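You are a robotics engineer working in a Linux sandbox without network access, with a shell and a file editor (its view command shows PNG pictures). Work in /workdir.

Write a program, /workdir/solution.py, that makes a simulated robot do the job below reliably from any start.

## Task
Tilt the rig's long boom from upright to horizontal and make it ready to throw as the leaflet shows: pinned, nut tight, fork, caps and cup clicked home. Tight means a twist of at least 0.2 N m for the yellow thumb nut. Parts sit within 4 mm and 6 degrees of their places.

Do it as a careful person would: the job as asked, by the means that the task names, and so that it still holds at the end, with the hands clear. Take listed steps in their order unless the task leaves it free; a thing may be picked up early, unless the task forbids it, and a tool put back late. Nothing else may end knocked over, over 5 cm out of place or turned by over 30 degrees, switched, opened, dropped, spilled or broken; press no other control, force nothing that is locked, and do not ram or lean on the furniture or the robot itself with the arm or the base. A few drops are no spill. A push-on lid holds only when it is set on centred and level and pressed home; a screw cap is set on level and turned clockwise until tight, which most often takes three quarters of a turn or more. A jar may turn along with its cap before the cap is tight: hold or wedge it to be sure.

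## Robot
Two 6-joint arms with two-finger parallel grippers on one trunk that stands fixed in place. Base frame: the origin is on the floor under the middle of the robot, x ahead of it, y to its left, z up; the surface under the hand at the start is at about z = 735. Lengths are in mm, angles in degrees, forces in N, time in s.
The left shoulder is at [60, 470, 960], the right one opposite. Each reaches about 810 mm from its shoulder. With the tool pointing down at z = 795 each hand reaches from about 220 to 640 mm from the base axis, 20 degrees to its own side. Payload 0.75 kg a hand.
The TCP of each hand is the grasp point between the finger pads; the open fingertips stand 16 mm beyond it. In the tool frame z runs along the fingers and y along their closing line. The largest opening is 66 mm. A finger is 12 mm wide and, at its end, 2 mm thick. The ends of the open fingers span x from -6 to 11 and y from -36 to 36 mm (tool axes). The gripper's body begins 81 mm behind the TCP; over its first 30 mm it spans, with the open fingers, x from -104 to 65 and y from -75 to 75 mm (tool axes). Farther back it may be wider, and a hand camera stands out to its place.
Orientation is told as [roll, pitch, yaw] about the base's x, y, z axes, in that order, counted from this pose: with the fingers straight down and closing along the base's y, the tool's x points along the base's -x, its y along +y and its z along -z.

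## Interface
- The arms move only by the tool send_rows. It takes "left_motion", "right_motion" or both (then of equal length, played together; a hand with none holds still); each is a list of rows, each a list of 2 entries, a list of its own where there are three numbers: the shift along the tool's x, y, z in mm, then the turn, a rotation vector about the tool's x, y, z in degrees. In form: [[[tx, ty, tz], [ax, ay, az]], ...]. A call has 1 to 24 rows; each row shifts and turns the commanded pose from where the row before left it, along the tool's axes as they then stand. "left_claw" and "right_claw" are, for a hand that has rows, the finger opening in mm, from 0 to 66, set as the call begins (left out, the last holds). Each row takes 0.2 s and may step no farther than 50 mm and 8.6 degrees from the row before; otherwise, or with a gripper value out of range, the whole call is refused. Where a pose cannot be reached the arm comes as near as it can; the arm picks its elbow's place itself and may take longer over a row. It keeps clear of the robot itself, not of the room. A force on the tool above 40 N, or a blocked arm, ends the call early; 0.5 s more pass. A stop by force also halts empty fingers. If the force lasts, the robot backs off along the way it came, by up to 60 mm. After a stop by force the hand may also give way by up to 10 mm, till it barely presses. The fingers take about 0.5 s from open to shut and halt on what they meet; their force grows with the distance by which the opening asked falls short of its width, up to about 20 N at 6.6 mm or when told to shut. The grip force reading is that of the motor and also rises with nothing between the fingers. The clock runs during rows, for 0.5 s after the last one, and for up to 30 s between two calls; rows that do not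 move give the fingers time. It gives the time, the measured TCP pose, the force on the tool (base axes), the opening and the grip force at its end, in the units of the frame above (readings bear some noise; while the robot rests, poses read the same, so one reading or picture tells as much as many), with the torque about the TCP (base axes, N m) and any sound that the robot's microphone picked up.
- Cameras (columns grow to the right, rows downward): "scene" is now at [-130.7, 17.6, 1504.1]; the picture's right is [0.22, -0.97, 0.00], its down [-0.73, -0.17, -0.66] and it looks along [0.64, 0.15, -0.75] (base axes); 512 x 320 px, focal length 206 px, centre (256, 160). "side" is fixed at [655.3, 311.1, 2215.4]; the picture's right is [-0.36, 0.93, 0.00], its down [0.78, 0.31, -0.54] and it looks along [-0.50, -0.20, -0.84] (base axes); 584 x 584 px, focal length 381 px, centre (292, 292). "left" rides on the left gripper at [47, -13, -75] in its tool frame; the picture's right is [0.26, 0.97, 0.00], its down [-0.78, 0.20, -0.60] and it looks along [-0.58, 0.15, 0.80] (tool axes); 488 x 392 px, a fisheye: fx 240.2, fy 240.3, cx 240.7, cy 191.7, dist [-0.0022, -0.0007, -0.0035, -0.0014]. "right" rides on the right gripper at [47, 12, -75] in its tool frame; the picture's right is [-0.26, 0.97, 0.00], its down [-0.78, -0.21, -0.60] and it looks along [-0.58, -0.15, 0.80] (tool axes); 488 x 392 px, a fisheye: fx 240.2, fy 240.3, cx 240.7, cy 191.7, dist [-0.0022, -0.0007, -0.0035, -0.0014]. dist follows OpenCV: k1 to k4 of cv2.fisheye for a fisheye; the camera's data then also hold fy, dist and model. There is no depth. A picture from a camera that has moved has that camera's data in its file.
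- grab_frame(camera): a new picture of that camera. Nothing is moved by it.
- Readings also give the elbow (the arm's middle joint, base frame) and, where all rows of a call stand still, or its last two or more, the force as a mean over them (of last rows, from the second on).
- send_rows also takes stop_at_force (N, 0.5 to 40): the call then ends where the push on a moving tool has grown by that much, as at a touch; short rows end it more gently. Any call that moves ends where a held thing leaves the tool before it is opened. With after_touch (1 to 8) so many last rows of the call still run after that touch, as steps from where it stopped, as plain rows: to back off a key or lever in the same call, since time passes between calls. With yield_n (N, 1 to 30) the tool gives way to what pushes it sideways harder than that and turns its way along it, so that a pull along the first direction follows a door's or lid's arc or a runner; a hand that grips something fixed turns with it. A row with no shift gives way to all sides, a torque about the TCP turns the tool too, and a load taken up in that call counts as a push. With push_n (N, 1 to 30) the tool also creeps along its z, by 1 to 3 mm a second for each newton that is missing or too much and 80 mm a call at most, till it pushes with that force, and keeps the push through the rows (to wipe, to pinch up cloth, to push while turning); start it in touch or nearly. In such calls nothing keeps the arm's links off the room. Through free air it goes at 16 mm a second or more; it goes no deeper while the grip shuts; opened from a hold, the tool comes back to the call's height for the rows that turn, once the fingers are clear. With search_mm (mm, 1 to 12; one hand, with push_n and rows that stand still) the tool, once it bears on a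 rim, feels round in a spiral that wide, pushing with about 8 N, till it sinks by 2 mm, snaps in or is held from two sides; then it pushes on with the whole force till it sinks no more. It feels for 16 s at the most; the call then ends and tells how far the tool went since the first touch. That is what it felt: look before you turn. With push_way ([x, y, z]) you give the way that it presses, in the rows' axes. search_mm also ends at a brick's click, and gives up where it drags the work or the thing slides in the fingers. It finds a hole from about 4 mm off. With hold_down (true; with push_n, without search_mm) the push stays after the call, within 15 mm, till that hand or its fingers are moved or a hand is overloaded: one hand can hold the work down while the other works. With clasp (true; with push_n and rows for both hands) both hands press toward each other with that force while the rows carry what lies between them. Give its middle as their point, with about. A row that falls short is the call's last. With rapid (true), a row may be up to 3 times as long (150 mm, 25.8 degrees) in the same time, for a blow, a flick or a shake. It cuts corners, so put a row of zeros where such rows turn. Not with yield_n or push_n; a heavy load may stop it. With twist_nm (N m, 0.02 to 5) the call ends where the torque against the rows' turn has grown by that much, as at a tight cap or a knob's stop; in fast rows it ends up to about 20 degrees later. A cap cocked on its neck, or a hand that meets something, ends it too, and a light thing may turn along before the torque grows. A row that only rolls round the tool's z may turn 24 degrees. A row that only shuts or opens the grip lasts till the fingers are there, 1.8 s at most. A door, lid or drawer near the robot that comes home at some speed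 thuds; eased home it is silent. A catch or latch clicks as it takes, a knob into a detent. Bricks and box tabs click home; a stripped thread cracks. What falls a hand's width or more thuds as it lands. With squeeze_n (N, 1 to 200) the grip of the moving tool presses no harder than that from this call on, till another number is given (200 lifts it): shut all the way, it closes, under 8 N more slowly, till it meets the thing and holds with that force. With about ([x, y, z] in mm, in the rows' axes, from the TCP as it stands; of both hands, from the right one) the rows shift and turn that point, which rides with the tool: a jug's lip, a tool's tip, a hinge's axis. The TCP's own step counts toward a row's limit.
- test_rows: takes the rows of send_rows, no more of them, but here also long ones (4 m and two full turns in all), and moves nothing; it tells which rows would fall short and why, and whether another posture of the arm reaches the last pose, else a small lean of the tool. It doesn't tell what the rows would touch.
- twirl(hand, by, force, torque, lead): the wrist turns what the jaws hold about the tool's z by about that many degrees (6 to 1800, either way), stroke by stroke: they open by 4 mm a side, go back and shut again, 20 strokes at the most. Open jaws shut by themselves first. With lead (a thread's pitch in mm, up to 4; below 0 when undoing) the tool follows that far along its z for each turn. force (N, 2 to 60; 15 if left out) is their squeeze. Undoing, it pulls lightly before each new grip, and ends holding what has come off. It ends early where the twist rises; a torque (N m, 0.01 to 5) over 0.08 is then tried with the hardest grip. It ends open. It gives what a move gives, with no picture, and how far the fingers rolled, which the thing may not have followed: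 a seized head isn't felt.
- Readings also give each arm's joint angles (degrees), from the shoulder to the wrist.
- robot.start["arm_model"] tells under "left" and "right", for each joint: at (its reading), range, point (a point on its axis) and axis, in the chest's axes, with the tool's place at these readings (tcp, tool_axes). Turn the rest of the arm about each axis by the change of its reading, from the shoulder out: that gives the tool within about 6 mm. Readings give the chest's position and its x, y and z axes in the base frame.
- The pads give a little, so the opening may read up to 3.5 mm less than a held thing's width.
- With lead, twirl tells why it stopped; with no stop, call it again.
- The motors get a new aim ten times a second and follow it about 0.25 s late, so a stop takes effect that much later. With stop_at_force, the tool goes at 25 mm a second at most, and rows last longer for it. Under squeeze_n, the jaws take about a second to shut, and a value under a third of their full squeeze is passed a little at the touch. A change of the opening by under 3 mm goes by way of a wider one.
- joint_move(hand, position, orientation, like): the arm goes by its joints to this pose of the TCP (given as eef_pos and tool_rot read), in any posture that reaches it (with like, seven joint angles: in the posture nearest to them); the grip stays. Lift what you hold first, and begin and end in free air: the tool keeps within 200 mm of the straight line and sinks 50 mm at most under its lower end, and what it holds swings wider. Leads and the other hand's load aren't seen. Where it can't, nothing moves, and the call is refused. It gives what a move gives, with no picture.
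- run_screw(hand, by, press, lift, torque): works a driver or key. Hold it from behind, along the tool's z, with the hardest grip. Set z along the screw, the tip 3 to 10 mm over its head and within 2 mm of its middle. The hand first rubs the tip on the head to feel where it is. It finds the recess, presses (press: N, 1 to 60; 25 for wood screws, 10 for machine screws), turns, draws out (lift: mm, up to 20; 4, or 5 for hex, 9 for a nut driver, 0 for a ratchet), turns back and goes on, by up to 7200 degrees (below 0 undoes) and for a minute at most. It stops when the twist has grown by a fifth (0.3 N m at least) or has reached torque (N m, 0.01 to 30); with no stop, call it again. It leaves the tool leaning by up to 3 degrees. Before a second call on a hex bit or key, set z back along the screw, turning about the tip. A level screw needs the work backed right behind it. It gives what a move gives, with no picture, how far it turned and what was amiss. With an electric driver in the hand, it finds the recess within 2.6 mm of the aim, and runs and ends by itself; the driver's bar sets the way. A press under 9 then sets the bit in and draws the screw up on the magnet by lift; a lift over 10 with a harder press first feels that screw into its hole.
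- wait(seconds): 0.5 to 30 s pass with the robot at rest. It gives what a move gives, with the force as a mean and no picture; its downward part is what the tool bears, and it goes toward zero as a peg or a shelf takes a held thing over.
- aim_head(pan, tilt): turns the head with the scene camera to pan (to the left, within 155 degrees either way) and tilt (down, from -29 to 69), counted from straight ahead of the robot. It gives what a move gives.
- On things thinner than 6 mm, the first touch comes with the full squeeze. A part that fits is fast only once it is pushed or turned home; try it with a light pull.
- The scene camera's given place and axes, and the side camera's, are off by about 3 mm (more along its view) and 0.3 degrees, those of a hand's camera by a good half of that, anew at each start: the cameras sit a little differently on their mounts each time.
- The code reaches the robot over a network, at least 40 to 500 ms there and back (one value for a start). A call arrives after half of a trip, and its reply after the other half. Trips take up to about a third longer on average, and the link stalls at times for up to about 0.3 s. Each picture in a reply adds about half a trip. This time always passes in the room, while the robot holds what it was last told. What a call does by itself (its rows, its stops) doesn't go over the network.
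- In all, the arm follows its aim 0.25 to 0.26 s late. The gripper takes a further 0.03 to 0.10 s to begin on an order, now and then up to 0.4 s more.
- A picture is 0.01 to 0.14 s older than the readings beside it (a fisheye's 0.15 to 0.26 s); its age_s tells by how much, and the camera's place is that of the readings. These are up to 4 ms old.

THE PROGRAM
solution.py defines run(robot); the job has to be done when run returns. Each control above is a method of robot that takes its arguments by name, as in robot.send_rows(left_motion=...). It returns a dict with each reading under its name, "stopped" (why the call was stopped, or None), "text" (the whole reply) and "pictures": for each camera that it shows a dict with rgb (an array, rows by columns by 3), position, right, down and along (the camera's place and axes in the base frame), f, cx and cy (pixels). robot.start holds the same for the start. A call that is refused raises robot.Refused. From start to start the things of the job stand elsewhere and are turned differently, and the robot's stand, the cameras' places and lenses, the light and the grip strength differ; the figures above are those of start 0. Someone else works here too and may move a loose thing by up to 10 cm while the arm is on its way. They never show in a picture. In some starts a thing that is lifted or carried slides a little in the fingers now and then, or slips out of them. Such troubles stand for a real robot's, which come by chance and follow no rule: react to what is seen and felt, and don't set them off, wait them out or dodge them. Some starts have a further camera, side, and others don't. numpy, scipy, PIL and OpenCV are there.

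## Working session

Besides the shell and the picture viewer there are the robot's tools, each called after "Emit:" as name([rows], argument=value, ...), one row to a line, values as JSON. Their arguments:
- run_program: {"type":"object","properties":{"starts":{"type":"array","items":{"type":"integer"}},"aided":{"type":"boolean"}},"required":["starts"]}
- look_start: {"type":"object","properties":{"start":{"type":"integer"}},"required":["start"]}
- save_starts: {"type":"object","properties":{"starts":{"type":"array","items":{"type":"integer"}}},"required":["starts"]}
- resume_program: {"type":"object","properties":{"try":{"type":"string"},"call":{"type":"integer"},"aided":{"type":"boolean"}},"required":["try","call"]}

Start 0 reads:
t: 0.0
left_eef_pos: [332.6, 121.5, 994.6]
left_tool_rot: [0.6, 0.5, 0.0]
left_wrist_force: [-0.6, 0.1, -0.8]
left_wrist_torque: [0.02, 0.03, 0.03]
left_opening: 66.0
left_grasp_force: 0.3
left_joint angles: [52.0, 17.6, 0.0, 78.9, 0.0, 84.3, 51.9]
left_elbow: [149.7, 355.4, 1227.7]
right_eef_pos: [337.6, -105.0, 995.4]
right_tool_rot: [-0.6, 0.3, 0.0]
right_wrist_force: [-0.7, 0.1, -0.2]
right_wrist_torque: [0.03, 0.03, 0.01]
right_opening: 66.0
right_grasp_force: 0.1
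right_joint angles: [52.8, 20.7, 0.0, 74.0, -0.1, 86.0, 52.7]
right_elbow: [159.9, -340.1, 1217.4]
chest position: [-0.1, -0.1, 959.9]
chest axes: [[1.0, 0.0, 0.0], [0.0, 1.0, 0.0], [0.0, 0.0, 1.0]]
head pan, tilt: [13.0, 48.6]
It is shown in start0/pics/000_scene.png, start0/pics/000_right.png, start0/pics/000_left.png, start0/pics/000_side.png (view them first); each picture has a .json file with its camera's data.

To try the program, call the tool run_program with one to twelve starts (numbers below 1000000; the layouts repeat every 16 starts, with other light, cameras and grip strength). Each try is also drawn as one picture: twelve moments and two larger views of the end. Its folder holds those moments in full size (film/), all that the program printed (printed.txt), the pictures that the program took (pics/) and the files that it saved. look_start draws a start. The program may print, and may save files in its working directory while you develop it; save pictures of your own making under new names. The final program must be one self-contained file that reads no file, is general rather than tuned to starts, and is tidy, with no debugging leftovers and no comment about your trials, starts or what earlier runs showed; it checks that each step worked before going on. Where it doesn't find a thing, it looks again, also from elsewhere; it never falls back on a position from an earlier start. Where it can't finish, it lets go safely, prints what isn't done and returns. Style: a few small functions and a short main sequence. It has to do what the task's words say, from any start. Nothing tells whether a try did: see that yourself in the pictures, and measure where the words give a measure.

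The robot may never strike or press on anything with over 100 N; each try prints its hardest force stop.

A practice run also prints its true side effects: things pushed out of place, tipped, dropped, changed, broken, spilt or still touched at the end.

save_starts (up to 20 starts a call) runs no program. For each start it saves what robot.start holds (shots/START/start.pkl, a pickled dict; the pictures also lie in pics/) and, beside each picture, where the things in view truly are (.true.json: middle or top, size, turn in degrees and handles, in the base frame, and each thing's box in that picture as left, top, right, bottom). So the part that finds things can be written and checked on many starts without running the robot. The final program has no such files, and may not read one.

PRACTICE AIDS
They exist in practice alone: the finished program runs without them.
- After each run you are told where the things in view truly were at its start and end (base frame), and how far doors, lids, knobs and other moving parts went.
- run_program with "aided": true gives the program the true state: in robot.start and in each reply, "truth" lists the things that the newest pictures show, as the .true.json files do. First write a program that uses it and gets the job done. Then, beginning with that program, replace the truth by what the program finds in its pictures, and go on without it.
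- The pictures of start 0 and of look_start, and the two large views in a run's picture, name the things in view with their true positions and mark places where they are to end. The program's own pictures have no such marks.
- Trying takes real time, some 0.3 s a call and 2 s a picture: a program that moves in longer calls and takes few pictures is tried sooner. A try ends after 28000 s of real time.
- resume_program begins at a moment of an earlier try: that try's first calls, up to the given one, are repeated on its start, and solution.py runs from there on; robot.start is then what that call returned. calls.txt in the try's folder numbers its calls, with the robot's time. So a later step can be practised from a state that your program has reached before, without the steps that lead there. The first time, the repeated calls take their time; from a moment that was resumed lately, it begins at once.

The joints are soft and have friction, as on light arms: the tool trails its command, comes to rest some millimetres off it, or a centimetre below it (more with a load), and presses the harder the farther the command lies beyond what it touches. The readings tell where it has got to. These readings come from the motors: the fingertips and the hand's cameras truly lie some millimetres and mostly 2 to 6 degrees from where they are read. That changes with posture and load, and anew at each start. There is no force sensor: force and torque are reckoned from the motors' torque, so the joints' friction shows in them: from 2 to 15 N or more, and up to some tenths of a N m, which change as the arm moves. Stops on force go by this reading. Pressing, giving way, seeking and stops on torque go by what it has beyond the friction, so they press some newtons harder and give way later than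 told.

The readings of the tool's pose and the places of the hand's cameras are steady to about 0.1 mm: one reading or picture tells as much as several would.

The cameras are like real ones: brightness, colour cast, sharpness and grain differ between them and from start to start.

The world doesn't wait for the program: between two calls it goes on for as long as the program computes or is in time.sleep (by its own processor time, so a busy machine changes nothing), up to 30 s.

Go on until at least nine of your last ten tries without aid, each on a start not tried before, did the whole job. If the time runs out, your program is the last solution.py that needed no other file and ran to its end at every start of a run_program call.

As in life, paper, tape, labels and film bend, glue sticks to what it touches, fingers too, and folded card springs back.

```bash
cd /workdir; ls -laR . | head -50; cat start0/pics/*.json; nproc; free -g; python3 -c "import sys; print(sys.version)"; pip list 2>/dev/null
```

```text
.:
total 16
drwxr-xr-x  4 agent agent 4096 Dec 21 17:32 .
drwxr-xr-x 22 root  root  4096 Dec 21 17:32 ..
drwxr-xr-x  2 agent agent 4096 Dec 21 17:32 pics
drwxr-xr-x  3 agent agent 4096 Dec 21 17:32 start0

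./pics:
total 8
drwxr-xr-x 2 agent agent 4096 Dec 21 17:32 .
drwxr-xr-x 4 agent agent 4096 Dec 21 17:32 ..

./start0:
total 12
drwxr-xr-x 3 agent agent 4096 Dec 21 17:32 .
drwxr-xr-x 4 agent agent 4096 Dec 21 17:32 ..
drwxr-xr-x 2 agent agent 4096 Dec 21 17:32 pics

./start0/pics:
total 1264
drwxr-xr-x 2 agent agent   4096 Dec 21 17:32 .
drwxr-xr-x 3 agent agent   4096 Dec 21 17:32 ..
-rw-r--r-- 1 agent agent    272 Jan  1  1970 000_left.json
-rw-r--r-- 1 agent agent 279427 Jan  1  1970 000_left.png
-rw-r--r-- 1 agent agent    275 Jan  1  1970 000_right.json
-rw-r--r-- 1 agent agent 247641 Jan  1  1970 000_right.png
-rw-r--r-- 1 agent agent    196 Jan  1  1970 000_scene.json
-rw-r--r-- 1 agent agent 246632 Jan  1  1970 000_scene.png
-rw-r--r-- 1 agent agent    196 Jan  1  1970 000_side.json
-rw-r--r-- 1 agent agent 485383 Jan  1  1970 000_side.png
{"position": [285.3, 109.0, 1069.2], "right": [-0.2556, 0.9667, 0.0124], "down": [0.781, 0.1989, 0.592], "along": [0.5698, 0.1609, -0.8059], "f": 240.2, "cx": 240.7, "cy": 191.7, "fy": 240.3, "dist": [-0.0022, -0.0007, -0.0035, -0.0014], "model": "fisheye", "age_s": 0.18}{"position": [290.4, -91.2, 1070.2], "right": [0.2559, 0.9667, -0.0113], "down": [0.7794, -0.1993, 0.594], "along": [0.5719, -0.1609, -0.8044], "f": 240.2, "cx": 240.7, "cy": 191.7, "fy": 240.3, "dist": [-0.0022, -0.0007, -0.0035, -0.0014], "model": "fisheye", "age_s": 0.23}{"position": [-130.7, 17.6, 1504.1], "right": [0.2245, -0.9745, 0.0], "down": [-0.7306, -0.1683, -0.6618], "along": [0.6449, 0.1486, -0.7497], "f": 206.3, "cx": 256.0, "cy": 160.0, "age_s": 0.102}{"position": [655.3, 311.1, 2215.4], "right": [-0.3637, 0.9315, 0.0], "down": [0.7832, 0.3058, -0.5414], "along": [-0.5044, -0.1969, -0.8407], "f": 381.3, "cx": 292.0, "cy": 292.0, "age_s": 0.096}2
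               total        used        free      shared  buff/cache   available
Mem:               3           0           3           0           0           3
Swap:              0           0           0
3.13.15 (main, Aug  5 2026, 12:25:43) [GCC 15.3.0]
```

View /workdir/start0/pics/000_scene.png

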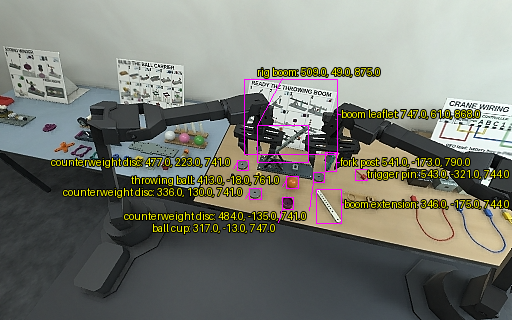

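View /workdir/start0/pics/000_side.png

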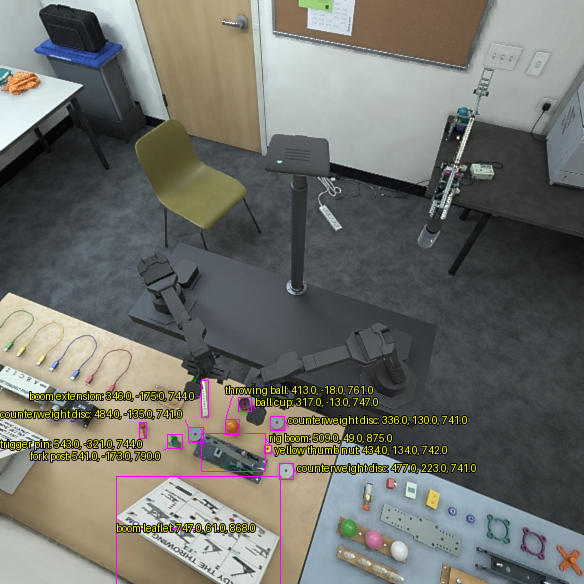

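View /workdir/start0/pics/000_left.png

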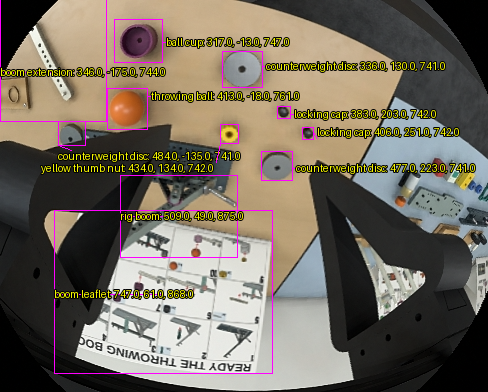

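View /workdir/start0/pics/000_right.png

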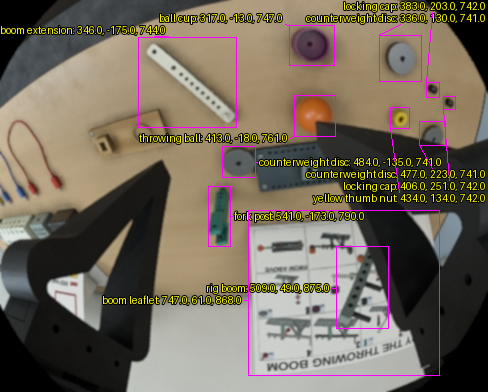

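Emit:
save_starts(starts=[0,1,2,3,4,5,6,7,8,9,10,11,12,13,14,15])

```text
shots/0: start.pkl, pics/000_scene.true.json, pics/000_right.true.json, pics/000_left.true.json, pics/000_side.true.json
shots/1: start.pkl, pics/000_scene.true.json, pics/000_right.true.json, pics/000_left.true.json, pics/000_side.true.json
shots/2: start.pkl, pics/000_scene.true.json, pics/000_right.true.json, pics/000_left.true.json, pics/000_side.true.json
shots/3: start.pkl, pics/000_scene.true.json, pics/000_right.true.json, pics/000_left.true.json, pics/000_side.true.json
shots/4: start.pkl, pics/000_scene.true.json, pics/000_right.true.json, pics/000_left.true.json, pics/000_side.true.json
shots/5: start.pkl, pics/000_scene.true.json, pics/000_right.true.json, pics/000_left.true.json, pics/000_side.true.json
shots/6: start.pkl, pics/000_scene.true.json, pics/000_right.true.json, pics/000_left.true.json, pics/000_side.true.json
shots/7: start.pkl, pics/000_scene.true.json, pics/000_right.true.json, pics/000_left.true.json, pics/000_side.true.json
shots/8: start.pkl, pics/000_scene.true.json, pics/000_right.true.json, pics/000_left.true.json, pics/000_side.true.json
shots/9: start.pkl, pics/000_scene.true.json, pics/000_right.true.json, pics/000_left.true.json, pics/000_side.true.json
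shots/10: start.pkl, pics/000_scene.true.json, pics/000_right.true.json, pics/000_left.true.json, pics/000_side.true.json
shots/11: start.pkl, pics/000_scene.true.json, pics/000_right.true.json, pics/000_left.true.json, pics/000_side.true.json
shots/12: start.pkl, pics/000_scene.true.json, pics/000_right.true.json, pics/000_left.true.json, pics/000_side.true.json
shots/13: start.pkl, pics/000_scene.true.json, pics/000_right.true.json, pics/000_left.true.json, pics/000_side.true.json
shots/14: start.pkl, pics/000_scene.true.json, pics/000_right.true.json, pics/000_left.true.json, pics/000_side.true.json
shots/15: start.pkl, pics/000_scene.true.json, pics/000_right.true.json, pics/000_left.true.json, pics/000_side.true.json
```

```bash
cd /workdir; ls -R shots | head -40; cat shots/0/pics/*.true.json | head -200; python3 -c "
import numpy, scipy, cv2, PIL; print(numpy.__version__, scipy.__version__, cv2.__version__, PIL.__version__)"; python3 -c "import matplotlib" ; python3 -c "import torch"; python3 -c "import sklearn"; python3 -c "import mujoco"; which gcc g++ cc
```

```text
shots:
0
1
10
11
12
13
14
15
2
3
4
5
6
7
8
9

shots/0:
pics
start.pkl

shots/0/pics:
000_left.json
000_left.png
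000_left.true.json
000_right.json
000_right.png
000_right.true.json
000_scene.json
000_scene.png
000_scene.true.json
000_side.json
000_side.png
000_side.true.json

shots/1:
pics
start.pkl

{"time_s": 0.0, "things": [{"name": "trigger pin", "centre": [543.0, -321.0, 744.0], "size": [18.0, 60.0, 18.0], "yaw": -45.0, "tilt": 0, "foot_top_z": [735.0, 753.0]}, {"name": "boom extension", "centre": [346.0, -175.0, 744.0], "size": [157.0, 18.0, 18.0], "yaw": 34.0, "tilt": 0, "foot_top_z": [735.0, 753.0], "box": [0, -10, 106, 121]}, {"name": "throwing ball", "centre": [413.0, -18.0, 761.0], "size": [52.0, 52.0, 52.0], "yaw": -84.0, "tilt": 0, "foot_top_z": [735.0, 787.0], "box": [107, 88, 147, 129]}, {"name": "counterweight disc", "centre": [484.0, -135.0, 741.0], "size": [50.0, 50.0, 12.0], "yaw": 76.0, "tilt": 0, "foot_top_z": [735.0, 747.0], "box": [58, 121, 85, 145]}, {"name": "counterweight disc", "centre": [477.0, 223.0, 741.0], "size": [50.0, 50.0, 12.0], "yaw": 48.0, "tilt": 0, "foot_top_z": [735.0, 747.0], "box": [261, 151, 292, 180]}, {"name": "counterweight disc", "centre": [336.0, 130.0, 741.0], "size": [50.0, 50.0, 12.0], "yaw": -116.0, "tilt": 0, "foot_top_z": [735.0, 747.0], "box": [222, 51, 262, 87]}, {"name": "fork post", "centre": [541.0, -173.0, 790.0], "size": [18.0, 32.0, 111.0], "yaw": 99.0, "tilt": 0, "foot_top_z": [735.0, 846.0]}, {"name": "locking cap", "centre": [406.0, 251.0, 742.0], "size": [15.0, 15.0, 14.0], "yaw": -78.0, "tilt": 0, "foot_top_z": [735.0, 749.0], "box": [302, 127, 313, 139]}, {"name": "locking cap", "centre": [383.0, 203.0, 742.0], "size": [15.0, 15.0, 14.0], "yaw": -135.0, "tilt": 0, "foot_top_z": [735.0, 749.0], "box": [277, 106, 290, 118]}, {"name": "ball cup", "centre": [317.0, -13.0, 747.0], "size": [46.0, 46.0, 24.0], "yaw": -176.0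, "tilt": 0, "foot_top_z": [735.0, 759.0], "box": [114, 19, 162, 62]}, {"name": "yellow thumb nut", "centre": [434.0, 134.0, 742.0], "size": [26.0, 26.0, 15.0], "yaw": 129.0, "tilt": 0, "foot_top_z": [735.0, 750.0], "box": [220, 124, 238, 143]}, {"name": "rig boom", "centre": [509.0, 49.0, 875.0], "handles": [[509.0, 3.0, 937.0]], "moves": "turns", "axis": [-1.0, 0.0, 0.0], "pivot": [509.0, 75.0, 835.0], "now": 55.0, "shut_open": [-8.0, 58.0], "box": [120, 175, 237, 257]}, {"name": "boom leaflet", "centre": [747.0, 61.0, 868.0], "size": [420.0, 193.0, 265.0], "yaw": -94.0, "tilt": 0, "foot_top_z": [735.0, 1000.0], "box": [54, 210, 272, 373]}]}{"time_s": 0.0, "things": [{"name": "trigger pin", "centre": [543.0, -321.0, 744.0], "size": [18.0, 60.0, 18.0], "yaw": -45.0, "tilt": 0, "foot_top_z": [735.0, 753.0]}, {"name": "boom extension", "centre": [346.0, -175.0, 744.0], "size": [157.0, 18.0, 18.0], "yaw": 34.0, "tilt": 0, "foot_top_z": [735.0, 753.0], "box": [138, 37, 236, 127]}, {"name": "throwing ball", "centre": [413.0, -18.0, 761.0], "size": [52.0, 52.0, 52.0], "yaw": -84.0, "tilt": 0, "foot_top_z": [735.0, 787.0], "box": [294, 95, 335, 136]}, {"name": "counterweight disc", "centre": [484.0, -135.0, 741.0], "size": [50.0, 50.0, 12.0], "yaw": 76.0, "tilt": 0, "foot_top_z": [735.0, 747.0], "box": [222, 146, 255, 177]}, {"name": "counterweight disc", "centre": [477.0, 223.0, 741.0], "size": [50.0, 50.0, 12.0], "yaw": 48.0, "tilt": 0, "foot_top_z": [735.0, 747.0], "box": [419, 121, 445, 145]}, {"name": "counterweight disc", "centre": [336.0, 130.0, 741.0], "size": [50.0, 50.0, 12.0], "yaw": -116.0, "tilt": 0, "foot_top_z": [735.0, 747.0], "box": [379, 35, 421, 81]}, {"name": "fork post", "centre": [541.0, -173.0, 790.0], "size": [18.0, 32.0, 111.0], "yaw": 99.0, "tilt": 0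, "foot_top_z": [735.0, 846.0], "box": [208, 186, 230, 246]}, {"name": "locking cap", "centre": [406.0, 251.0, 742.0], "size": [15.0, 15.0, 14.0], "yaw": -78.0, "tilt": 0, "foot_top_z": [735.0, 749.0], "box": [443, 96, 455, 109]}, {"name": "locking cap", "centre": [383.0, 203.0, 742.0], "size": [15.0, 15.0, 14.0], "yaw": -135.0, "tilt": 0, "foot_top_z": [735.0, 749.0], "box": [426, 82, 439, 97]}, {"name": "ball cup", "centre": [317.0, -13.0, 747.0], "size": [46.0, 46.0, 24.0], "yaw": -176.0, "tilt": 0, "foot_top_z": [735.0, 759.0], "box": [289, 25, 334, 65]}, {"name": "yellow thumb nut", "centre": [434.0, 134.0, 742.0], "size": [26.0, 26.0, 15.0], "yaw": 129.0, "tilt": 0, "foot_top_z": [735.0, 750.0], "box": [390, 107, 409, 128]}, {"name": "rig boom", "centre": [509.0, 49.0, 875.0], "handles": [[509.0, 3.0, 937.0]], "moves": "turns", "axis": [-1.0, 0.0, 0.0], "pivot": [509.0, 75.0, 835.0], "now": 55.0, "shut_open": [-8.0, 58.0], "box": [336, 246, 388, 328]}, {"name": "boom leaflet", "centre": [747.0, 61.0, 868.0], "size": [420.0, 193.0, 265.0], "yaw": -94.0, "tilt": 0, "foot_top_z": [735.0, 1000.0], "box": [248, 210, 439, 375]}]}{"time_s": 0.0, "things": [{"name": "trigger pin", "centre": [543.0, -321.0, 744.0], "size": [18.0, 60.0, 18.0], "yaw": -45.0, "tilt": 0, "foot_top_z": [735.0, 753.0], "box": [355, 169, 367, 180]}, {"name": "boom extension", "centre": [346.0, -175.0, 744.0], "size": [157.0, 18.0, 18.0], "yaw": 34.0, "tilt": 0, "foot_top_z": [735.0, 753.0], "box": [316, 189, 341, 223]}, {"name": "throwing ball", "centre": [413.0, -18.0, 761.0], "size": [52.0, 52.0, 52.0], "yaw": -84.0, "tilt": 0, "foot_top_z": [735.0, 787.0], "box": [286, 176, 298, 188]}, {"name": "counterweight disc", "centre": [484.0, -135.0, 741.0], "size": [50.0, 50.0, 12.0], "yaw": 76.0, "tilt":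 0, "foot_top_z": [735.0, 747.0], "box": [313, 172, 324, 182]}, {"name": "counterweight disc", "centre": [477.0, 223.0, 741.0], "size": [50.0, 50.0, 12.0], "yaw": 48.0, "tilt": 0, "foot_top_z": [735.0, 747.0], "box": [237, 160, 248, 170]}, {"name": "counterweight disc", "centre": [336.0, 130.0, 741.0], "size": [50.0, 50.0, 12.0], "yaw": -116.0, "tilt": 0, "foot_top_z": [735.0, 747.0], "box": [249, 188, 261, 199]}, {"name": "fork post", "centre": [541.0, -173.0, 790.0], "size": [18.0, 32.0, 111.0], "yaw": 99.0, "tilt": 0, "foot_top_z": [735.0, 846.0], "box": [325, 152, 336, 171]}, {"name": "locking cap", "centre": [406.0, 251.0, 742.0], "size": [15.0, 15.0, 14.0], "yaw": -78.0, "tilt": 0, "foot_top_z": [735.0, 749.0]}, {"name": "locking cap", "centre": [383.0, 203.0, 742.0], "size": [15.0, 15.0, 14.0], "yaw": -135.0, "tilt": 0, "foot_top_z": [735.0, 749.0]}, {"name": "ball cup", "centre": [317.0, -13.0, 747.0], "size": [46.0, 46.0, 24.0], "yaw": -176.0, "tilt": 0, "foot_top_z": [735.0, 759.0], "box": [282, 197, 293, 209]}, {"name": "yellow thumb nut", "centre": [434.0, 134.0, 742.0], "size": [26.0, 26.0, 15.0], "yaw": 129.0, "tilt": 0, "foot_top_z": [735.0, 750.0]}, {"name": "rig boom", "centre": [509.0, 49.0, 875.0], "handles": [[509.0, 3.0, 937.0]], "moves": "turns", "axis": [-1.0, 0.0, 0.0], "pivot": [509.0, 75.0, 835.0], "now": 55.0, "shut_open": [-8.0, 58.0], "box": [257, 125, 308, 162]}, {"name": "boom leaflet", "centre": [747.0, 61.0, 868.0], "size": [420.0, 193.0, 265.0], "yaw": -94.0, "tilt": 0, "foot_top_z": [735.0, 1000.0], "box": [244, 79, 337, 154]}]}{"time_s": 0.0, "things": [{"name": "trigger pin", "centre": [543.0, -321.0, 744.0], "size": [18.0, 60.0, 18.0], "yaw": -45.0, "tilt": 0, "foot_top_z": [735.0, 753.0], "box": [139, 422, 146, 438]}, {"name": "boom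 extension", "centre": [346.0, -175.0, 744.0], "size": [157.0, 18.0, 18.0], "yaw": 34.0, "tilt": 0, "foot_top_z": [735.0, 753.0], "box": [201, 380, 208, 417]}, {"name": "throwing ball", "centre": [413.0, -18.0, 761.0], "size": [52.0, 52.0, 52.0], "yaw": -84.0, "tilt": 0, "foot_top_z": [735.0, 787.0], "box": [225, 419, 239, 434]}, {"name": "counterweight disc", "centre": [484.0, -135.0, 741.0], "size": [50.0, 50.0, 12.0], "yaw": 76.0, "tilt": 0, "foot_top_z": [735.0, 747.0], "box": [188, 427, 203, 442]}, {"name": "counterweight disc", "centre": [477.0, 223.0, 741.0], "size": [50.0, 50.0, 12.0], "yaw": 48.0, "tilt": 0, "foot_top_z": [735.0, 747.0], "box": [279, 463, 293, 479]}, {"name": "counterweight disc", "centre": [336.0, 130.0, 741.0], "size": [50.0, 50.0, 12.0], "yaw": -116.0, "tilt": 0, "foot_top_z": [735.0, 747.0], "box": [270, 416, 284, 430]}, {"name": "fork post", "centre": [541.0, -173.0, 790.0], "size": [18.0, 32.0, 111.0], "yaw": 99.0, "tilt": 0, "foot_top_z": [735.0, 846.0], "box": [167, 434, 182, 448]}, {"name": "locking cap", "centre": [406.0, 251.0, 742.0], "size": [15.0, 15.0, 14.0], "yaw": -78.0, "tilt": 0, "foot_top_z": [735.0, 749.0]}, {"name": "locking cap", "centre": [383.0, 203.0, 742.0], "size": [15.0, 15.0, 14.0], "yaw": -135.0, "tilt": 0, "foot_top_z": [735.0, 749.0]}, {"name": "ball cup", "centre": [317.0, -13.0, 747.0], "size": [46.0, 46.0, 24.0], "yaw": -176.0, "tilt": 0, "foot_top_z": [735.0, 759.0], "box": [238, 397, 251, 411]}, {"name": "yellow thumb nut", "centre": [434.0, 134.0, 742.0], "size": [26.0, 26.0, 15.0], "yaw": 129.0, "tilt": 0, "foot_top_z": [735.0, 750.0], "box": [264, 445, 271, 453]}, {"name": "rig boom", "centre": [509.0, 49.0, 875.0], "handles": [[509.0, 3.0, 937.0]], "moves": "turns", "axis": [-1.0, 0.0, 0.0], "pivot": [509.0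, 75.0, 835.0], "now": 55.0, "shut_open": [-8.0, 58.0], "box": [201, 433, 265, 471]}, {"name": "boom leaflet", "centre": [747.0, 61.0, 868.0], "size": [420.0, 193.0, 265.0], "yaw": -94.0, "tilt": 0, "foot_top_z": [735.0, 1000.0], "box": [116, 476, 280, 584]}]}2.3.5 1.16.1 4.12.0 12.3.0Traceback (most recent call last):
  File "<string>", line 1, in <module>
    import matplotlib
ModuleNotFoundError: No module named 'matplotlib'
Traceback (most recent call last):
  File "<string>", line 1, in <module>
    import torch
ModuleNotFoundError: No module named 'torch'
Traceback (most recent call last):
  File "<string>", line 1, in <module>
    import sklearn
ModuleNotFoundError: No module named 'sklearn'
which: no gcc in (/usr/local/sbin:/usr/local/bin:/usr/sbin:/usr/bin:/sbin:/bin)
which: no g++ in (/usr/local/sbin:/usr/local/bin:/usr/sbin:/usr/bin:/sbin:/bin)
which: no cc in (/usr/local/sbin:/usr/local/bin:/usr/sbin:/usr/bin:/sbin:/bin)
```

```bash
cd /workdir; cat > /tmp/a.py <<'E'
import json,glob,pickle
for s in range(16):
    th={}
    t=json.load(open(f'shots/{s}/pics/000_scene.true.json'))['things']
    print('---',s)
    for x in t:
        print('  ',x['name'],x['centre'],x.get('size'),x.get('yaw'),x.get('tilt'),x.get('axis',''),x.get('pivot',''),x.get('now',''),x.get('handles',''))
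d=pickle.load(open('shots/0/start.pkl','rb'))
for k,v in d.items():
    if k=='pictures': print({c:list(p.keys()) for c,p in v.items()})
    else: print(k,v)
E
python3 /tmp/a.py
```

```text
--- 0
   trigger pin [543.0, -321.0, 744.0] [18.0, 60.0, 18.0] -45.0 0    
   boom extension [346.0, -175.0, 744.0] [157.0, 18.0, 18.0] 34.0 0    
   throwing ball [413.0, -18.0, 761.0] [52.0, 52.0, 52.0] -84.0 0    
   counterweight disc [484.0, -135.0, 741.0] [50.0, 50.0, 12.0] 76.0 0    
   counterweight disc [477.0, 223.0, 741.0] [50.0, 50.0, 12.0] 48.0 0    
   counterweight disc [336.0, 130.0, 741.0] [50.0, 50.0, 12.0] -116.0 0    
   fork post [541.0, -173.0, 790.0] [18.0, 32.0, 111.0] 99.0 0    
   locking cap [406.0, 251.0, 742.0] [15.0, 15.0, 14.0] -78.0 0    
   locking cap [383.0, 203.0, 742.0] [15.0, 15.0, 14.0] -135.0 0    
   ball cup [317.0, -13.0, 747.0] [46.0, 46.0, 24.0] -176.0 0    
   yellow thumb nut [434.0, 134.0, 742.0] [26.0, 26.0, 15.0] 129.0 0    
   rig boom [509.0, 49.0, 875.0] None None None [-1.0, 0.0, 0.0] [509.0, 75.0, 835.0] 55.0 [[509.0, 3.0, 937.0]]
   boom leaflet [747.0, 61.0, 868.0] [420.0, 193.0, 265.0] -94.0 0    
--- 1
   trigger pin [451.0, -122.0, 744.0] [18.0, 60.0, 18.0] 5.0 0    
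   boom extension [326.0, -171.0, 744.0] [157.0, 18.0, 18.0] -80.0 0    
   throwing ball [316.0, -439.0, 761.0] [52.0, 52.0, 52.0] 59.0 0    
   counterweight disc [413.0, 73.0, 741.0] [50.0, 50.0, 12.0] -61.0 0    
   counterweight disc [329.0, 50.0, 741.0] [50.0, 50.0, 12.0] 159.0 0    
   counterweight disc [494.0, 285.0, 741.0] [50.0, 50.0, 12.0] -101.0 0    
   fork post [478.0, -208.0, 790.0] [18.0, 32.0, 111.0] 18.0 0    
   locking cap [425.0, 9.0, 742.0] [15.0, 15.0, 14.0] 90.0 0    
   locking cap [400.0, -99.0, 742.0] [15.0, 15.0, 14.0] -155.0 0    
   ball cup [422.0, 164.0, 747.0] [46.0, 46.0, 24.0] 83.0 0    
   yellow thumb nut [313.0, 277.0, 742.0] [26.0, 26.0, 15.0] 28.0 0    
   rig boom [509.0, 49.0, 875.0] None None None [-1.0, 0.0, 0.0] [509.0, 75.0, 835.0] 55.0 [[509.0, 3.0, 937.0]]
   red plug [455.0, -528.0, 742.0] [16.0, 14.0, 48.0] -90.0 90    
--- 2
   trigger pin [395.0, -105.0, 744.0] [18.0, 60.0, 18.0] 163.0 0    
   boom extension [410.0, -382.0, 744.0] [157.0, 18.0, 18.0] -52.0 0    
   throwing ball [353.0, -181.0, 761.0] [52.0, 52.0, 52.0] 94.0 0    
   counterweight disc [459.0, 294.0, 741.0] [50.0, 50.0, 12.0] -3.0 0    
   counterweight disc [603.0, 317.0, 741.0] [50.0, 50.0, 12.0] -108.0 0    
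   counterweight disc [465.0, 173.0, 741.0] [50.0, 50.0, 12.0] -71.0 0    
   fork post [518.0, -79.0, 790.0] [18.0, 32.0, 111.0] -67.0 0    
   locking cap [570.0, -252.0, 742.0] [15.0, 15.0, 14.0] 46.0 0    
   ball cup [485.0, 59.0, 747.0] [46.0, 46.0, 24.0] -137.0 0    
   yellow thumb nut [356.0, 102.0, 742.0] [26.0, 26.0, 15.0] 49.0 0    
   rig boom [559.0, 99.0, 875.0] None None None [-1.0, 0.0, 0.0] [559.0, 125.0, 835.0] 55.0 [[559.0, 53.0, 937.0]]
--- 3
   trigger pin [308.0, -15.0, 744.0] [18.0, 60.0, 18.0] -88.0 0    
   boom extension [290.0, -155.0, 744.0] [157.0, 18.0, 18.0] -101.0 0    
   throwing ball [324.0, 151.0, 761.0] [52.0, 52.0, 52.0] -171.0 0    
   counterweight disc [369.0, 51.0, 741.0] [50.0, 50.0, 12.0] 36.0 0    
   counterweight disc [298.0, 334.0, 741.0] [50.0, 50.0, 12.0] -163.0 0    
   counterweight disc [433.0, 366.0, 741.0] [50.0, 50.0, 12.0] -53.0 0    
   fork post [363.0, -31.0, 790.0] [18.0, 32.0, 111.0] 3.0 0    
   locking cap [402.0, 291.0, 742.0] [15.0, 15.0, 14.0] 43.0 0    
   locking cap [440.0, 26.0, 742.0] [15.0, 15.0, 14.0] -25.0 0    
   ball cup [388.0, -324.0, 747.0] [46.0, 46.0, 24.0] 167.0 0    
   yellow thumb nut [526.0, 233.0, 742.0] [26.0, 26.0, 15.0] 151.0 0    
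   rig boom [459.0, 199.0, 875.0] None None None [-1.0, 0.0, 0.0] [459.0, 225.0, 835.0] 55.0 [[459.0, 153.0, 937.0]]
   green cargo ball [513.0, 628.0, 769.0] [52.0, 52.0, 52.0] 90.0 0    
   rack post [583.0, 641.0, 833.0] [16.0, 16.0, 185.0] -90.0 0    
   boom leaflet [681.0, 204.0, 868.0] [420.0, 193.0, 265.0] -86.0 0    
   drive motor [401.0, 661.0, 752.0] [25.0, 83.0, 35.0] -84.0 0    
--- 4
   trigger pin [409.0, -181.0, 744.0] [18.0, 60.0, 18.0] -161.0 0    
   boom extension [298.0, -64.0, 744.0] [157.0, 18.0, 18.0] 69.0 0    
   throwing ball [463.0, -412.0, 761.0] [52.0, 52.0, 52.0] 90.0 0    
   counterweight disc [253.0, 82.0, 741.0] [50.0, 50.0, 12.0] 77.0 0    
   counterweight disc [404.0, 321.0, 741.0] [50.0, 50.0, 12.0] 114.0 0    
   counterweight disc [282.0, 302.0, 741.0] [50.0, 50.0, 12.0] 59.0 0    
   fork post [535.0, -122.0, 790.0] [18.0, 32.0, 111.0] -121.0 0    
   locking cap [266.0, 173.0, 742.0] [15.0, 15.0, 14.0] -64.0 0    
   locking cap [402.0, -25.0, 742.0] [15.0, 15.0, 14.0] -158.0 0    
   ball cup [339.0, 96.0, 747.0] [46.0, 46.0, 24.0] 114.0 0    
   yellow thumb nut [366.0, 164.0, 742.0] [26.0, 26.0, 15.0] -179.0 0    
   rig boom [459.0, 99.0, 875.0] None None None [-1.0, 0.0, 0.0] [459.0, 125.0, 835.0] 55.0 [[459.0, 53.0, 937.0]]
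   red plug [405.0, -478.0, 742.0] [16.0, 14.0, 48.0] -90.0 90    
--- 5
   trigger pin [485.0, 131.0, 744.0] [18.0, 60.0, 18.0] -164.0 0    
   boom extension [357.0, -134.0, 744.0] [157.0, 18.0, 18.0] -85.0 0    
   throwing ball [514.0, -102.0, 761.0] [52.0, 52.0, 52.0] -137.0 0    
   counterweight disc [435.0, 328.0, 741.0] [50.0, 50.0, 12.0] 118.0 0    
   counterweight disc [379.0, 199.0, 741.0] [50.0, 50.0, 12.0] 14.0 0    
   counterweight disc [449.0, 418.0, 741.0] [50.0, 50.0, 12.0] 117.0 0    
   fork post [458.0, -173.0, 798.0] [18.0, 32.0, 111.0] -172.0 0    
   locking cap [486.0, 190.0, 742.0] [15.0, 15.0, 14.0] 31.0 0    
   locking cap [490.0, 27.0, 742.0] [15.0, 15.0, 14.0] 24.0 0    
   ball cup [436.0, 17.0, 747.0] [46.0, 46.0, 24.0] 102.0 0    
   yellow thumb nut [533.0, 272.0, 742.0] [26.0, 26.0, 15.0] -40.0 0    
   rig boom [559.0, 149.0, 875.0] None None None [-1.0, 0.0, 0.0] [559.0, 175.0, 835.0] 55.0 [[559.0, 103.0, 937.0]]
--- 6
   trigger pin [458.0, -155.0, 744.0] [18.0, 60.0, 18.0] 173.0 0    
   boom extension [316.0, -178.0, 744.0] [157.0, 18.0, 18.0] -69.0 0    
   throwing ball [542.0, -76.0, 769.0] [52.0, 52.0, 52.0] 110.0 0    
   counterweight disc [326.0, -23.0, 741.0] [50.0, 50.0, 12.0] -3.0 0    
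   counterweight disc [420.0, 152.0, 741.0] [50.0, 50.0, 12.0] -25.0 0    
   counterweight disc [358.0, 311.0, 741.0] [50.0, 50.0, 12.0] 112.0 0    
   fork post [412.0, 6.0, 790.0] [18.0, 32.0, 111.0] 45.0 0    
   locking cap [323.0, -290.0, 742.0] [15.0, 15.0, 14.0] 66.0 0    
   locking cap [593.0, 296.0, 742.0] [15.0, 15.0, 14.0] -178.0 0    
   ball cup [306.0, 62.0, 747.0] [46.0, 46.0, 24.0] 153.0 0    
   yellow thumb nut [400.0, 225.0, 742.0] [26.0, 26.0, 15.0] -59.0 0    
   rig boom [509.0, 49.0, 875.0] None None None [-1.0, 0.0, 0.0] [509.0, 75.0, 835.0] 55.0 [[509.0, 3.0, 937.0]]
   boom leaflet [725.0, 29.0, 868.0] [420.0, 193.0, 265.0] -80.0 0    
--- 7
   trigger pin [448.0, -56.0, 744.0] [18.0, 60.0, 18.0] -130.0 0    
   boom extension [316.0, -229.0, 744.0] [157.0, 18.0, 18.0] -115.0 0    
   throwing ball [561.0, -186.0, 761.0] [52.0, 52.0, 52.0] -49.0 0    
   counterweight disc [303.0, 254.0, 741.0] [50.0, 50.0, 12.0] -173.0 0    
   counterweight disc [341.0, -36.0, 741.0] [50.0, 50.0, 12.0] -153.0 0    
   counterweight disc [367.0, 361.0, 741.0] [50.0, 50.0, 12.0] 59.0 0    
   fork post [542.0, -118.0, 790.0] [18.0, 32.0, 111.0] 61.0 0    
   locking cap [439.0, 231.0, 742.0] [15.0, 15.0, 14.0] 62.0 0    
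   locking cap [278.0, 63.0, 742.0] [15.0, 15.0, 14.0] 97.0 0    
   ball cup [556.0, -354.0, 747.0] [46.0, 46.0, 24.0] 173.0 0    
   yellow thumb nut [417.0, 172.0, 742.0] [26.0, 26.0, 15.0] 167.0 0    
   rig boom [509.0, 99.0, 875.0] None None None [-1.0, 0.0, 0.0] [509.0, 125.0, 835.0] 55.0 [[509.0, 53.0, 937.0]]
--- 8
   trigger pin [458.0, -335.0, 744.0] [18.0, 60.0, 18.0] 71.0 0    
   boom extension [273.0, -196.0, 744.0] [157.0, 18.0, 18.0] -94.0 0    
   throwing ball [408.0, -225.0, 761.0] [52.0, 52.0, 52.0] 49.0 0    
   counterweight disc [388.0, 149.0, 741.0] [50.0, 50.0, 12.0] 31.0 0    
   counterweight disc [382.0, 25.0, 741.0] [50.0, 50.0, 12.0] 131.0 0    
   counterweight disc [553.0, 330.0, 741.0] [50.0, 50.0, 12.0] 122.0 0    
   fork post [381.0, -54.0, 790.0] [18.0, 32.0, 111.0] 143.0 0    
   locking cap [380.0, 310.0, 742.0] [15.0, 15.0, 14.0] -48.0 0    
   locking cap [526.0, -50.0, 742.0] [15.0, 15.0, 14.0] 100.0 0    
   ball cup [284.0, 72.0, 747.0] [46.0, 46.0, 24.0] -129.0 0    
   yellow thumb nut [407.0, 360.0, 742.0] [26.0, 26.0, 15.0] 38.0 0    
   rig boom [459.0, 99.0, 875.0] None None None [-1.0, 0.0, 0.0] [459.0, 125.0, 835.0] 55.0 [[459.0, 53.0, 937.0]]
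--- 9
   trigger pin [473.0, -96.0, 744.0] [18.0, 60.0, 18.0] -19.0 0    
   boom extension [321.0, -158.0, 744.0] [157.0, 18.0, 18.0] -88.0 0    
   throwing ball [477.0, -294.0, 761.0] [52.0, 52.0, 52.0] 163.0 0    
   counterweight disc [364.0, -30.0, 741.0] [50.0, 50.0, 12.0] -79.0 0    
   counterweight disc [565.0, 347.0, 741.0] [50.0, 50.0, 12.0] -72.0 0    
   counterweight disc [367.0, 199.0, 741.0] [50.0, 50.0, 12.0] -73.0 0    
   fork post [506.0, -360.0, 790.0] [18.0, 32.0, 111.0] 101.0 0    
   locking cap [458.0, 158.0, 742.0] [15.0, 15.0, 14.0] 31.0 0    
   locking cap [429.0, -75.0, 742.0] [15.0, 15.0, 14.0] -146.0 0    
   ball cup [369.0, 124.0, 747.0] [46.0, 46.0, 24.0] 14.0 0    
   yellow thumb nut [281.0, 319.0, 742.0] [26.0, 26.0, 15.0] -165.0 0    
   rig boom [509.0, 149.0, 875.0] None None None [-1.0, 0.0, 0.0] [509.0, 175.0, 835.0] 55.0 [[509.0, 103.0, 937.0]]
--- 10
   trigger pin [375.0, 228.0, 744.0] [18.0, 60.0, 18.0] 12.0 0    
   boom extension [354.0, -8.0, 744.0] [157.0, 18.0, 18.0] 95.0 0    
   throwing ball [532.0, -91.0, 761.0] [52.0, 52.0, 52.0] -166.0 0    
   counterweight disc [466.0, 225.0, 741.0] [50.0, 50.0, 12.0] -112.0 0    
   counterweight disc [466.0, 376.0, 741.0] [50.0, 50.0, 12.0] -40.0 0    
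   counterweight disc [492.0, 135.0, 741.0] [50.0, 50.0, 12.0] 95.0 0    
   fork post [349.0, -259.0, 744.0] [18.0, 32.0, 111.0] -59.0 90    
   locking cap [607.0, -32.0, 742.0] [15.0, 15.0, 14.0] -78.0 0    
   locking cap [538.0, 259.0, 742.0] [15.0, 15.0, 14.0] 178.0 0    
   ball cup [431.0, -37.0, 747.0] [46.0, 46.0, 24.0] 39.0 0    
   yellow thumb nut [537.0, 335.0, 742.0] [26.0, 26.0, 15.0] -175.0 0    
   rig boom [559.0, 149.0, 875.0] None None None [-1.0, 0.0, 0.0] [559.0, 175.0, 835.0] 55.0 [[559.0, 104.0, 937.0]]
--- 11
   trigger pin [462.0, 321.0, 744.0] [18.0, 60.0, 18.0] -77.0 0    
   boom extension [503.0, -49.0, 744.0] [157.0, 18.0, 18.0] 114.0 0    
   throwing ball [339.0, -49.0, 761.0] [52.0, 52.0, 52.0] 36.0 0    
   counterweight disc [402.0, 90.0, 741.0] [50.0, 50.0, 12.0] -77.0 0    
   counterweight disc [316.0, 325.0, 741.0] [50.0, 50.0, 12.0] 118.0 0    
   counterweight disc [366.0, 461.0, 741.0] [50.0, 50.0, 12.0] 82.0 0    
   fork post [408.0, -1.0, 790.0] [18.0, 32.0, 111.0] -57.0 0    
   locking cap [332.0, 217.0, 742.0] [15.0, 15.0, 14.0] 146.0 0    
   locking cap [533.0, 379.0, 742.0] [15.0, 15.0, 14.0] -171.0 0    
   ball cup [428.0, 182.0, 747.0] [46.0, 46.0, 24.0] -26.0 0    
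   yellow thumb nut [440.0, 251.0, 742.0] [26.0, 26.0, 15.0] 131.0 0    
   rig boom [509.0, 199.0, 875.0] None None None [-1.0, 0.0, 0.0] [509.0, 225.0, 835.0] 55.0 [[509.0, 153.0, 937.0]]
--- 12
   trigger pin [444.0, -22.0, 744.0] [18.0, 60.0, 18.0] -5.0 0    
   boom extension [368.0, -137.0, 744.0] [157.0, 18.0, 18.0] -117.0 0    
   throwing ball [611.0, -384.0, 761.0] [52.0, 52.0, 52.0] -104.0 0    
   counterweight disc [335.0, 61.0, 741.0] [50.0, 50.0, 12.0] 157.0 0    
   counterweight disc [318.0, 241.0, 741.0] [50.0, 50.0, 12.0] -38.0 0    
   counterweight disc [403.0, 190.0, 741.0] [50.0, 50.0, 12.0] 166.0 0    
   fork post [528.0, -287.0, 790.0] [18.0, 32.0, 111.0] 28.0 0    
   locking cap [453.0, 115.0, 742.0] [15.0, 15.0, 14.0] 163.0 0    
   locking cap [432.0, 51.0, 742.0] [15.0, 15.0, 14.0] 143.0 0    
   ball cup [539.0, -206.0, 747.0] [46.0, 46.0, 24.0] -103.0 0    
   yellow thumb nut [480.0, 256.0, 742.0] [26.0, 26.0, 15.0] -169.0 0    
   rig boom [509.0, 49.0, 875.0] None None None [-1.0, 0.0, 0.0] [509.0, 75.0, 835.0] 55.0 [[509.0, 3.0, 937.0]]
--- 13
   trigger pin [344.0, -179.0, 744.0] [18.0, 60.0, 18.0] -92.0 0    
   boom extension [256.0, -227.0, 744.0] [157.0, 18.0, 18.0] 78.0 0    
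   throwing ball [437.0, -81.0, 769.0] [52.0, 52.0, 52.0] -86.0 0    
   counterweight disc [412.0, 228.0, 741.0] [50.0, 50.0, 12.0] -47.0 0    
   counterweight disc [259.0, 46.0, 741.0] [50.0, 50.0, 12.0] 86.0 0    
   counterweight disc [324.0, 136.0, 741.0] [50.0, 50.0, 12.0] -134.0 0    
   fork post [441.0, -317.0, 790.0] [18.0, 32.0, 111.0] 100.0 0    
   locking cap [388.0, 159.0, 742.0] [15.0, 15.0, 14.0] -73.0 0    
   locking cap [524.0, -174.0, 742.0] [15.0, 15.0, 14.0] -66.0 0    
   ball cup [444.0, -403.0, 747.0] [46.0, 46.0, 24.0] 99.0 0    
   yellow thumb nut [497.0, 165.0, 742.0] [26.0, 26.0, 15.0] -17.0 0    
   rig boom [459.0, 49.0, 875.0] None None None [-1.0, 0.0, 0.0] [459.0, 75.0, 835.0] 55.0 [[459.0, 3.0, 937.0]]
   boom leaflet [667.0, 3.0, 868.0] [420.0, 193.0, 265.0] -94.0 0    
--- 14
   trigger pin [522.0, -180.0, 744.0] [18.0, 60.0, 18.0] -30.0 0    
   boom extension [418.0, -336.0, 744.0] [157.0, 18.0, 18.0] -25.0 0    
   throwing ball [512.0, 36.0, 769.0] [52.0, 52.0, 52.0] -77.0 0    
   counterweight disc [610.0, -25.0, 741.0] [50.0, 50.0, 12.0] -42.0 0    
   counterweight disc [379.0, 21.0, 741.0] [50.0, 50.0, 12.0] 99.0 0    
   counterweight disc [359.0, 135.0, 741.0] [50.0, 50.0, 12.0] 157.0 0    
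   fork post [290.0, -73.0, 790.0] [18.0, 32.0, 111.0] 57.0 0    
   locking cap [339.0, 195.0, 742.0] [15.0, 15.0, 14.0] -29.0 0    
   ball cup [593.0, -158.0, 747.0] [46.0, 46.0, 24.0] -73.0 0    
   yellow thumb nut [402.0, 321.0, 742.0] [26.0, 26.0, 15.0] -171.0 0    
   rig boom [509.0, 149.0, 875.0] None None None [-1.0, 0.0, 0.0] [509.0, 175.0, 835.0] 55.0 [[509.0, 103.0, 937.0]]
   red plug [455.0, -428.0, 742.0] [16.0, 14.0, 48.0] -90.0 90    
   red lead [353.0, -480.0, 738.0] None None None    
--- 15
   trigger pin [547.0, -65.0, 744.0] [18.0, 60.0, 18.0] -15.0 0    
   boom extension [340.0, -163.0, 744.0] [157.0, 18.0, 18.0] -97.0 0    
   throwing ball [442.0, 91.0, 761.0] [52.0, 52.0, 52.0] -165.0 0    
   counterweight disc [439.0, 337.0, 741.0] [50.0, 50.0, 12.0] 141.0 0    
   counterweight disc [431.0, -5.0, 741.0] [50.0, 50.0, 12.0] 172.0 0    
   counterweight disc [416.0, 191.0, 741.0] [50.0, 50.0, 12.0] 179.0 0    
   fork post [549.0, -323.0, 790.0] [18.0, 32.0, 111.0] -90.0 0    
   locking cap [278.0, 112.0, 742.0] [15.0, 15.0, 14.0] -115.0 0    
   locking cap [364.0, 92.0, 742.0] [15.0, 15.0, 14.0] -72.0 0    
   ball cup [466.0, -125.0, 747.0] [46.0, 46.0, 24.0] -113.0 0    
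   yellow thumb nut [340.0, 172.0, 742.0] [26.0, 26.0, 15.0] 51.0 0    
   rig boom [509.0, 149.0, 875.0] None None None [-1.0, 0.0, 0.0] [509.0, 175.0, 835.0] 55.0 [[509.0, 103.0, 937.0]]
   red plug [455.0, -428.0, 742.0] [16.0, 14.0, 48.0] -90.0 90    
stopped None
text t: 0.0
left_eef_pos: [332.6, 121.5, 994.6]
left_tool_rot: [0.6, 0.5, 0.0]
left_wrist_force: [-0.6, 0.1, -0.8]
left_wrist_torque: [0.02, 0.03, 0.03]
left_opening: 66.0
left_grasp_force: 0.3
left_joint angles: [52.0, 17.6, 0.0, 78.9, 0.0, 84.3, 51.9]
left_elbow: [149.7, 355.4, 1227.7]
right_eef_pos: [337.6, -105.0, 995.4]
right_tool_rot: [-0.6, 0.3, 0.0]
right_wrist_force: [-0.7, 0.1, -0.2]
right_wrist_torque: [0.03, 0.03, 0.01]
right_opening: 66.0
right_grasp_force: 0.1
right_joint angles: [52.8, 20.7, 0.0, 74.0, -0.1, 86.0, 52.7]
right_elbow: [159.9, -340.1, 1217.4]
chest position: [-0.1, -0.1, 959.9]
chest axes: [[1.0, 0.0, 0.0], [0.0, 1.0, 0.0], [0.0, 0.0, 1.0]]
head pan, tilt: [13.0, 48.6]
t 0.0
left_eef_pos [332.6, 121.5, 994.6]
left_tool_rot [0.6, 0.5, 0.0]
left_wrist_force [-0.6, 0.1, -0.8]
left_wrist_torque [0.02, 0.03, 0.03]
left_opening 66.0
left_grasp_force 0.3
left_joint angles [52.0, 17.6, 0.0, 78.9, 0.0, 84.3, 51.9]
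left_elbow [149.7, 355.4, 1227.7]
right_eef_pos [337.6, -105.0, 995.4]
right_tool_rot [-0.6, 0.3, 0.0]
right_wrist_force [-0.7, 0.1, -0.2]
right_wrist_torque [0.03, 0.03, 0.01]
right_opening 66.0
right_grasp_force 0.1
right_joint angles [52.8, 20.7, 0.0, 74.0, -0.1, 86.0, 52.7]
right_elbow [159.9, -340.1, 1217.4]
chest position [-0.1, -0.1, 959.9]
chest axes [[1.0, 0.0, 0.0], [0.0, 1.0, 0.0], [0.0, 0.0, 1.0]]
head pan, tilt [13.0, 48.6]
{'scene': ['position', 'right', 'down', 'along', 'f', 'cx', 'cy', 'age_s', 'rgb'], 'right': ['position', 'right', 'down', 'along', 'f', 'cx', 'cy', 'fy', 'dist', 'model', 'age_s', 'rgb'], 'left': ['position', 'right', 'down', 'along', 'f', 'cx', 'cy', 'fy', 'dist', 'model', 'age_s', 'rgb'], 'side': ['position', 'right', 'down', 'along', 'f', 'cx', 'cy', 'age_s', 'rgb']}
arm_model {'left': {'at': [51.96, 17.55, 0.0, 78.93, 0.0, 84.33, 51.9], 'range': [[-175.0, 175.0], [-104.0, 70.0], [0.0, 0.0], [2.0, 178.0], [-175.0, 175.0], [-105.0, 126.0], [-175.0, 175.0]], 'point': [[60.0, 470.0, -48.0], [60.0, 470.0, 0.0], [60.0, 470.0, 0.0], [150.7, 354.0, 268.1], [273.2, 197.5, 245.5], [334.4, 119.2, 234.2], [333.5, 120.4, 129.5]], 'axis': [[0.0, 0.0, -1.0], [0.7876, 0.6162, 0.0], [0.0, 0.0, 0.0], [0.7876, 0.6162, 0.0], [-0.6122, 0.7826, 0.1129], [0.7876, 0.6162, 0.0], [0.0088, -0.0111, 0.9999]], 'slides': [False, False, False, False, False, False, False], 'tcp': [332.7, 121.5, 34.5], 'tool_axes': [[-1.0, 0.0002, 0.008], [0.0003, 0.9999, 0.0111], [-0.008, 0.0111, -0.9999]]}, 'right': {'at': [52.78, 20.7, 0.0, 74.01, -0.06, 85.97, 52.73], 'range': [[-175.0, 175.0], [-104.0, 70.0], [0.0, 0.0], [2.0, 178.0], [-175.0, 175.0], [-105.0, 126.0], [-175.0, 175.0]], 'point': [[60.0, -470.0, -48.1], [60.0, -470.0, 0.0], [60.0, -470.0, 0.0], [157.8, -341.2, 259.6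], [278.4, -182.5, 243.2], [338.7, -103.1, 235.0], [338.0, -104.1, 130.3]], 'axis': [[0.0, 0.0, 1.0], [-0.7963, 0.6049, 0.0], [0.0, 0.0, 0.0], [-0.7963, 0.6049, 0.0], [0.6028, 0.7937, -0.082], [-0.7964, 0.6048, -0.001], [-0.0062, -0.0099, -0.9999]], 'slides': [False, False, False, False, False, False, False], 'tcp': [337.5, -105.1, 35.3], 'tool_axes': [[-1.0, -0.0002, 0.0054], [-0.0002, 1.0, -0.0099], [-0.0054, -0.0099, -0.9999]]}}
```

```bash
cd /workdir; mkdir -p w; cat > w/mont.py <<'E'
import sys
from PIL import Image, ImageDraw
def mont(files,out,cols=2,scale=1.0,crop=None,labels=True):
    ims=[]
    for f in files:
        im=Image.open(f).convert('RGB')
        if crop: im=im.crop(crop)
        im=im.resize((int(im.width*scale),int(im.height*scale)),Image.LANCZOS)
        if labels: ImageDraw.Draw(im).text((2,2),f[-34:],fill=(255,255,0))
        ims.append(im)
    w=max(i.width for i in ims);h=max(i.height for i in ims)
    rows=(len(ims)+cols-1)//cols
    M=Image.new('RGB',(w*cols,h*rows))
    for k,i in enumerate(ims): M.paste(i,((k%cols)*w,(k//cols)*h))
    M.save(out)
if __name__=='__main__':
    import argparse
    p=argparse.ArgumentParser();p.add_argument('files',nargs='+');p.add_argument('-o',default='/tmp/m.png');p.add_argument('-c',type=int,default=2);p.add_argument('-s',type=float,default=1);p.add_argument('--crop',default=None)
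    a=p.parse_args()
    mont(a.files,a.o,a.c,a.s,tuple(map(int,a.crop.split(','))) if a.crop else None)
E
python3 w/mont.py shots/0/pics/000_left.png shots/0/pics/000_right.png -s 2 -o /tmp/m.png; python3 w/mont.py shots/{1,2,3,5,10,13}/pics/000_scene.png -s 1.5 -o /tmp/m2.png
```

```text
(no output)
```

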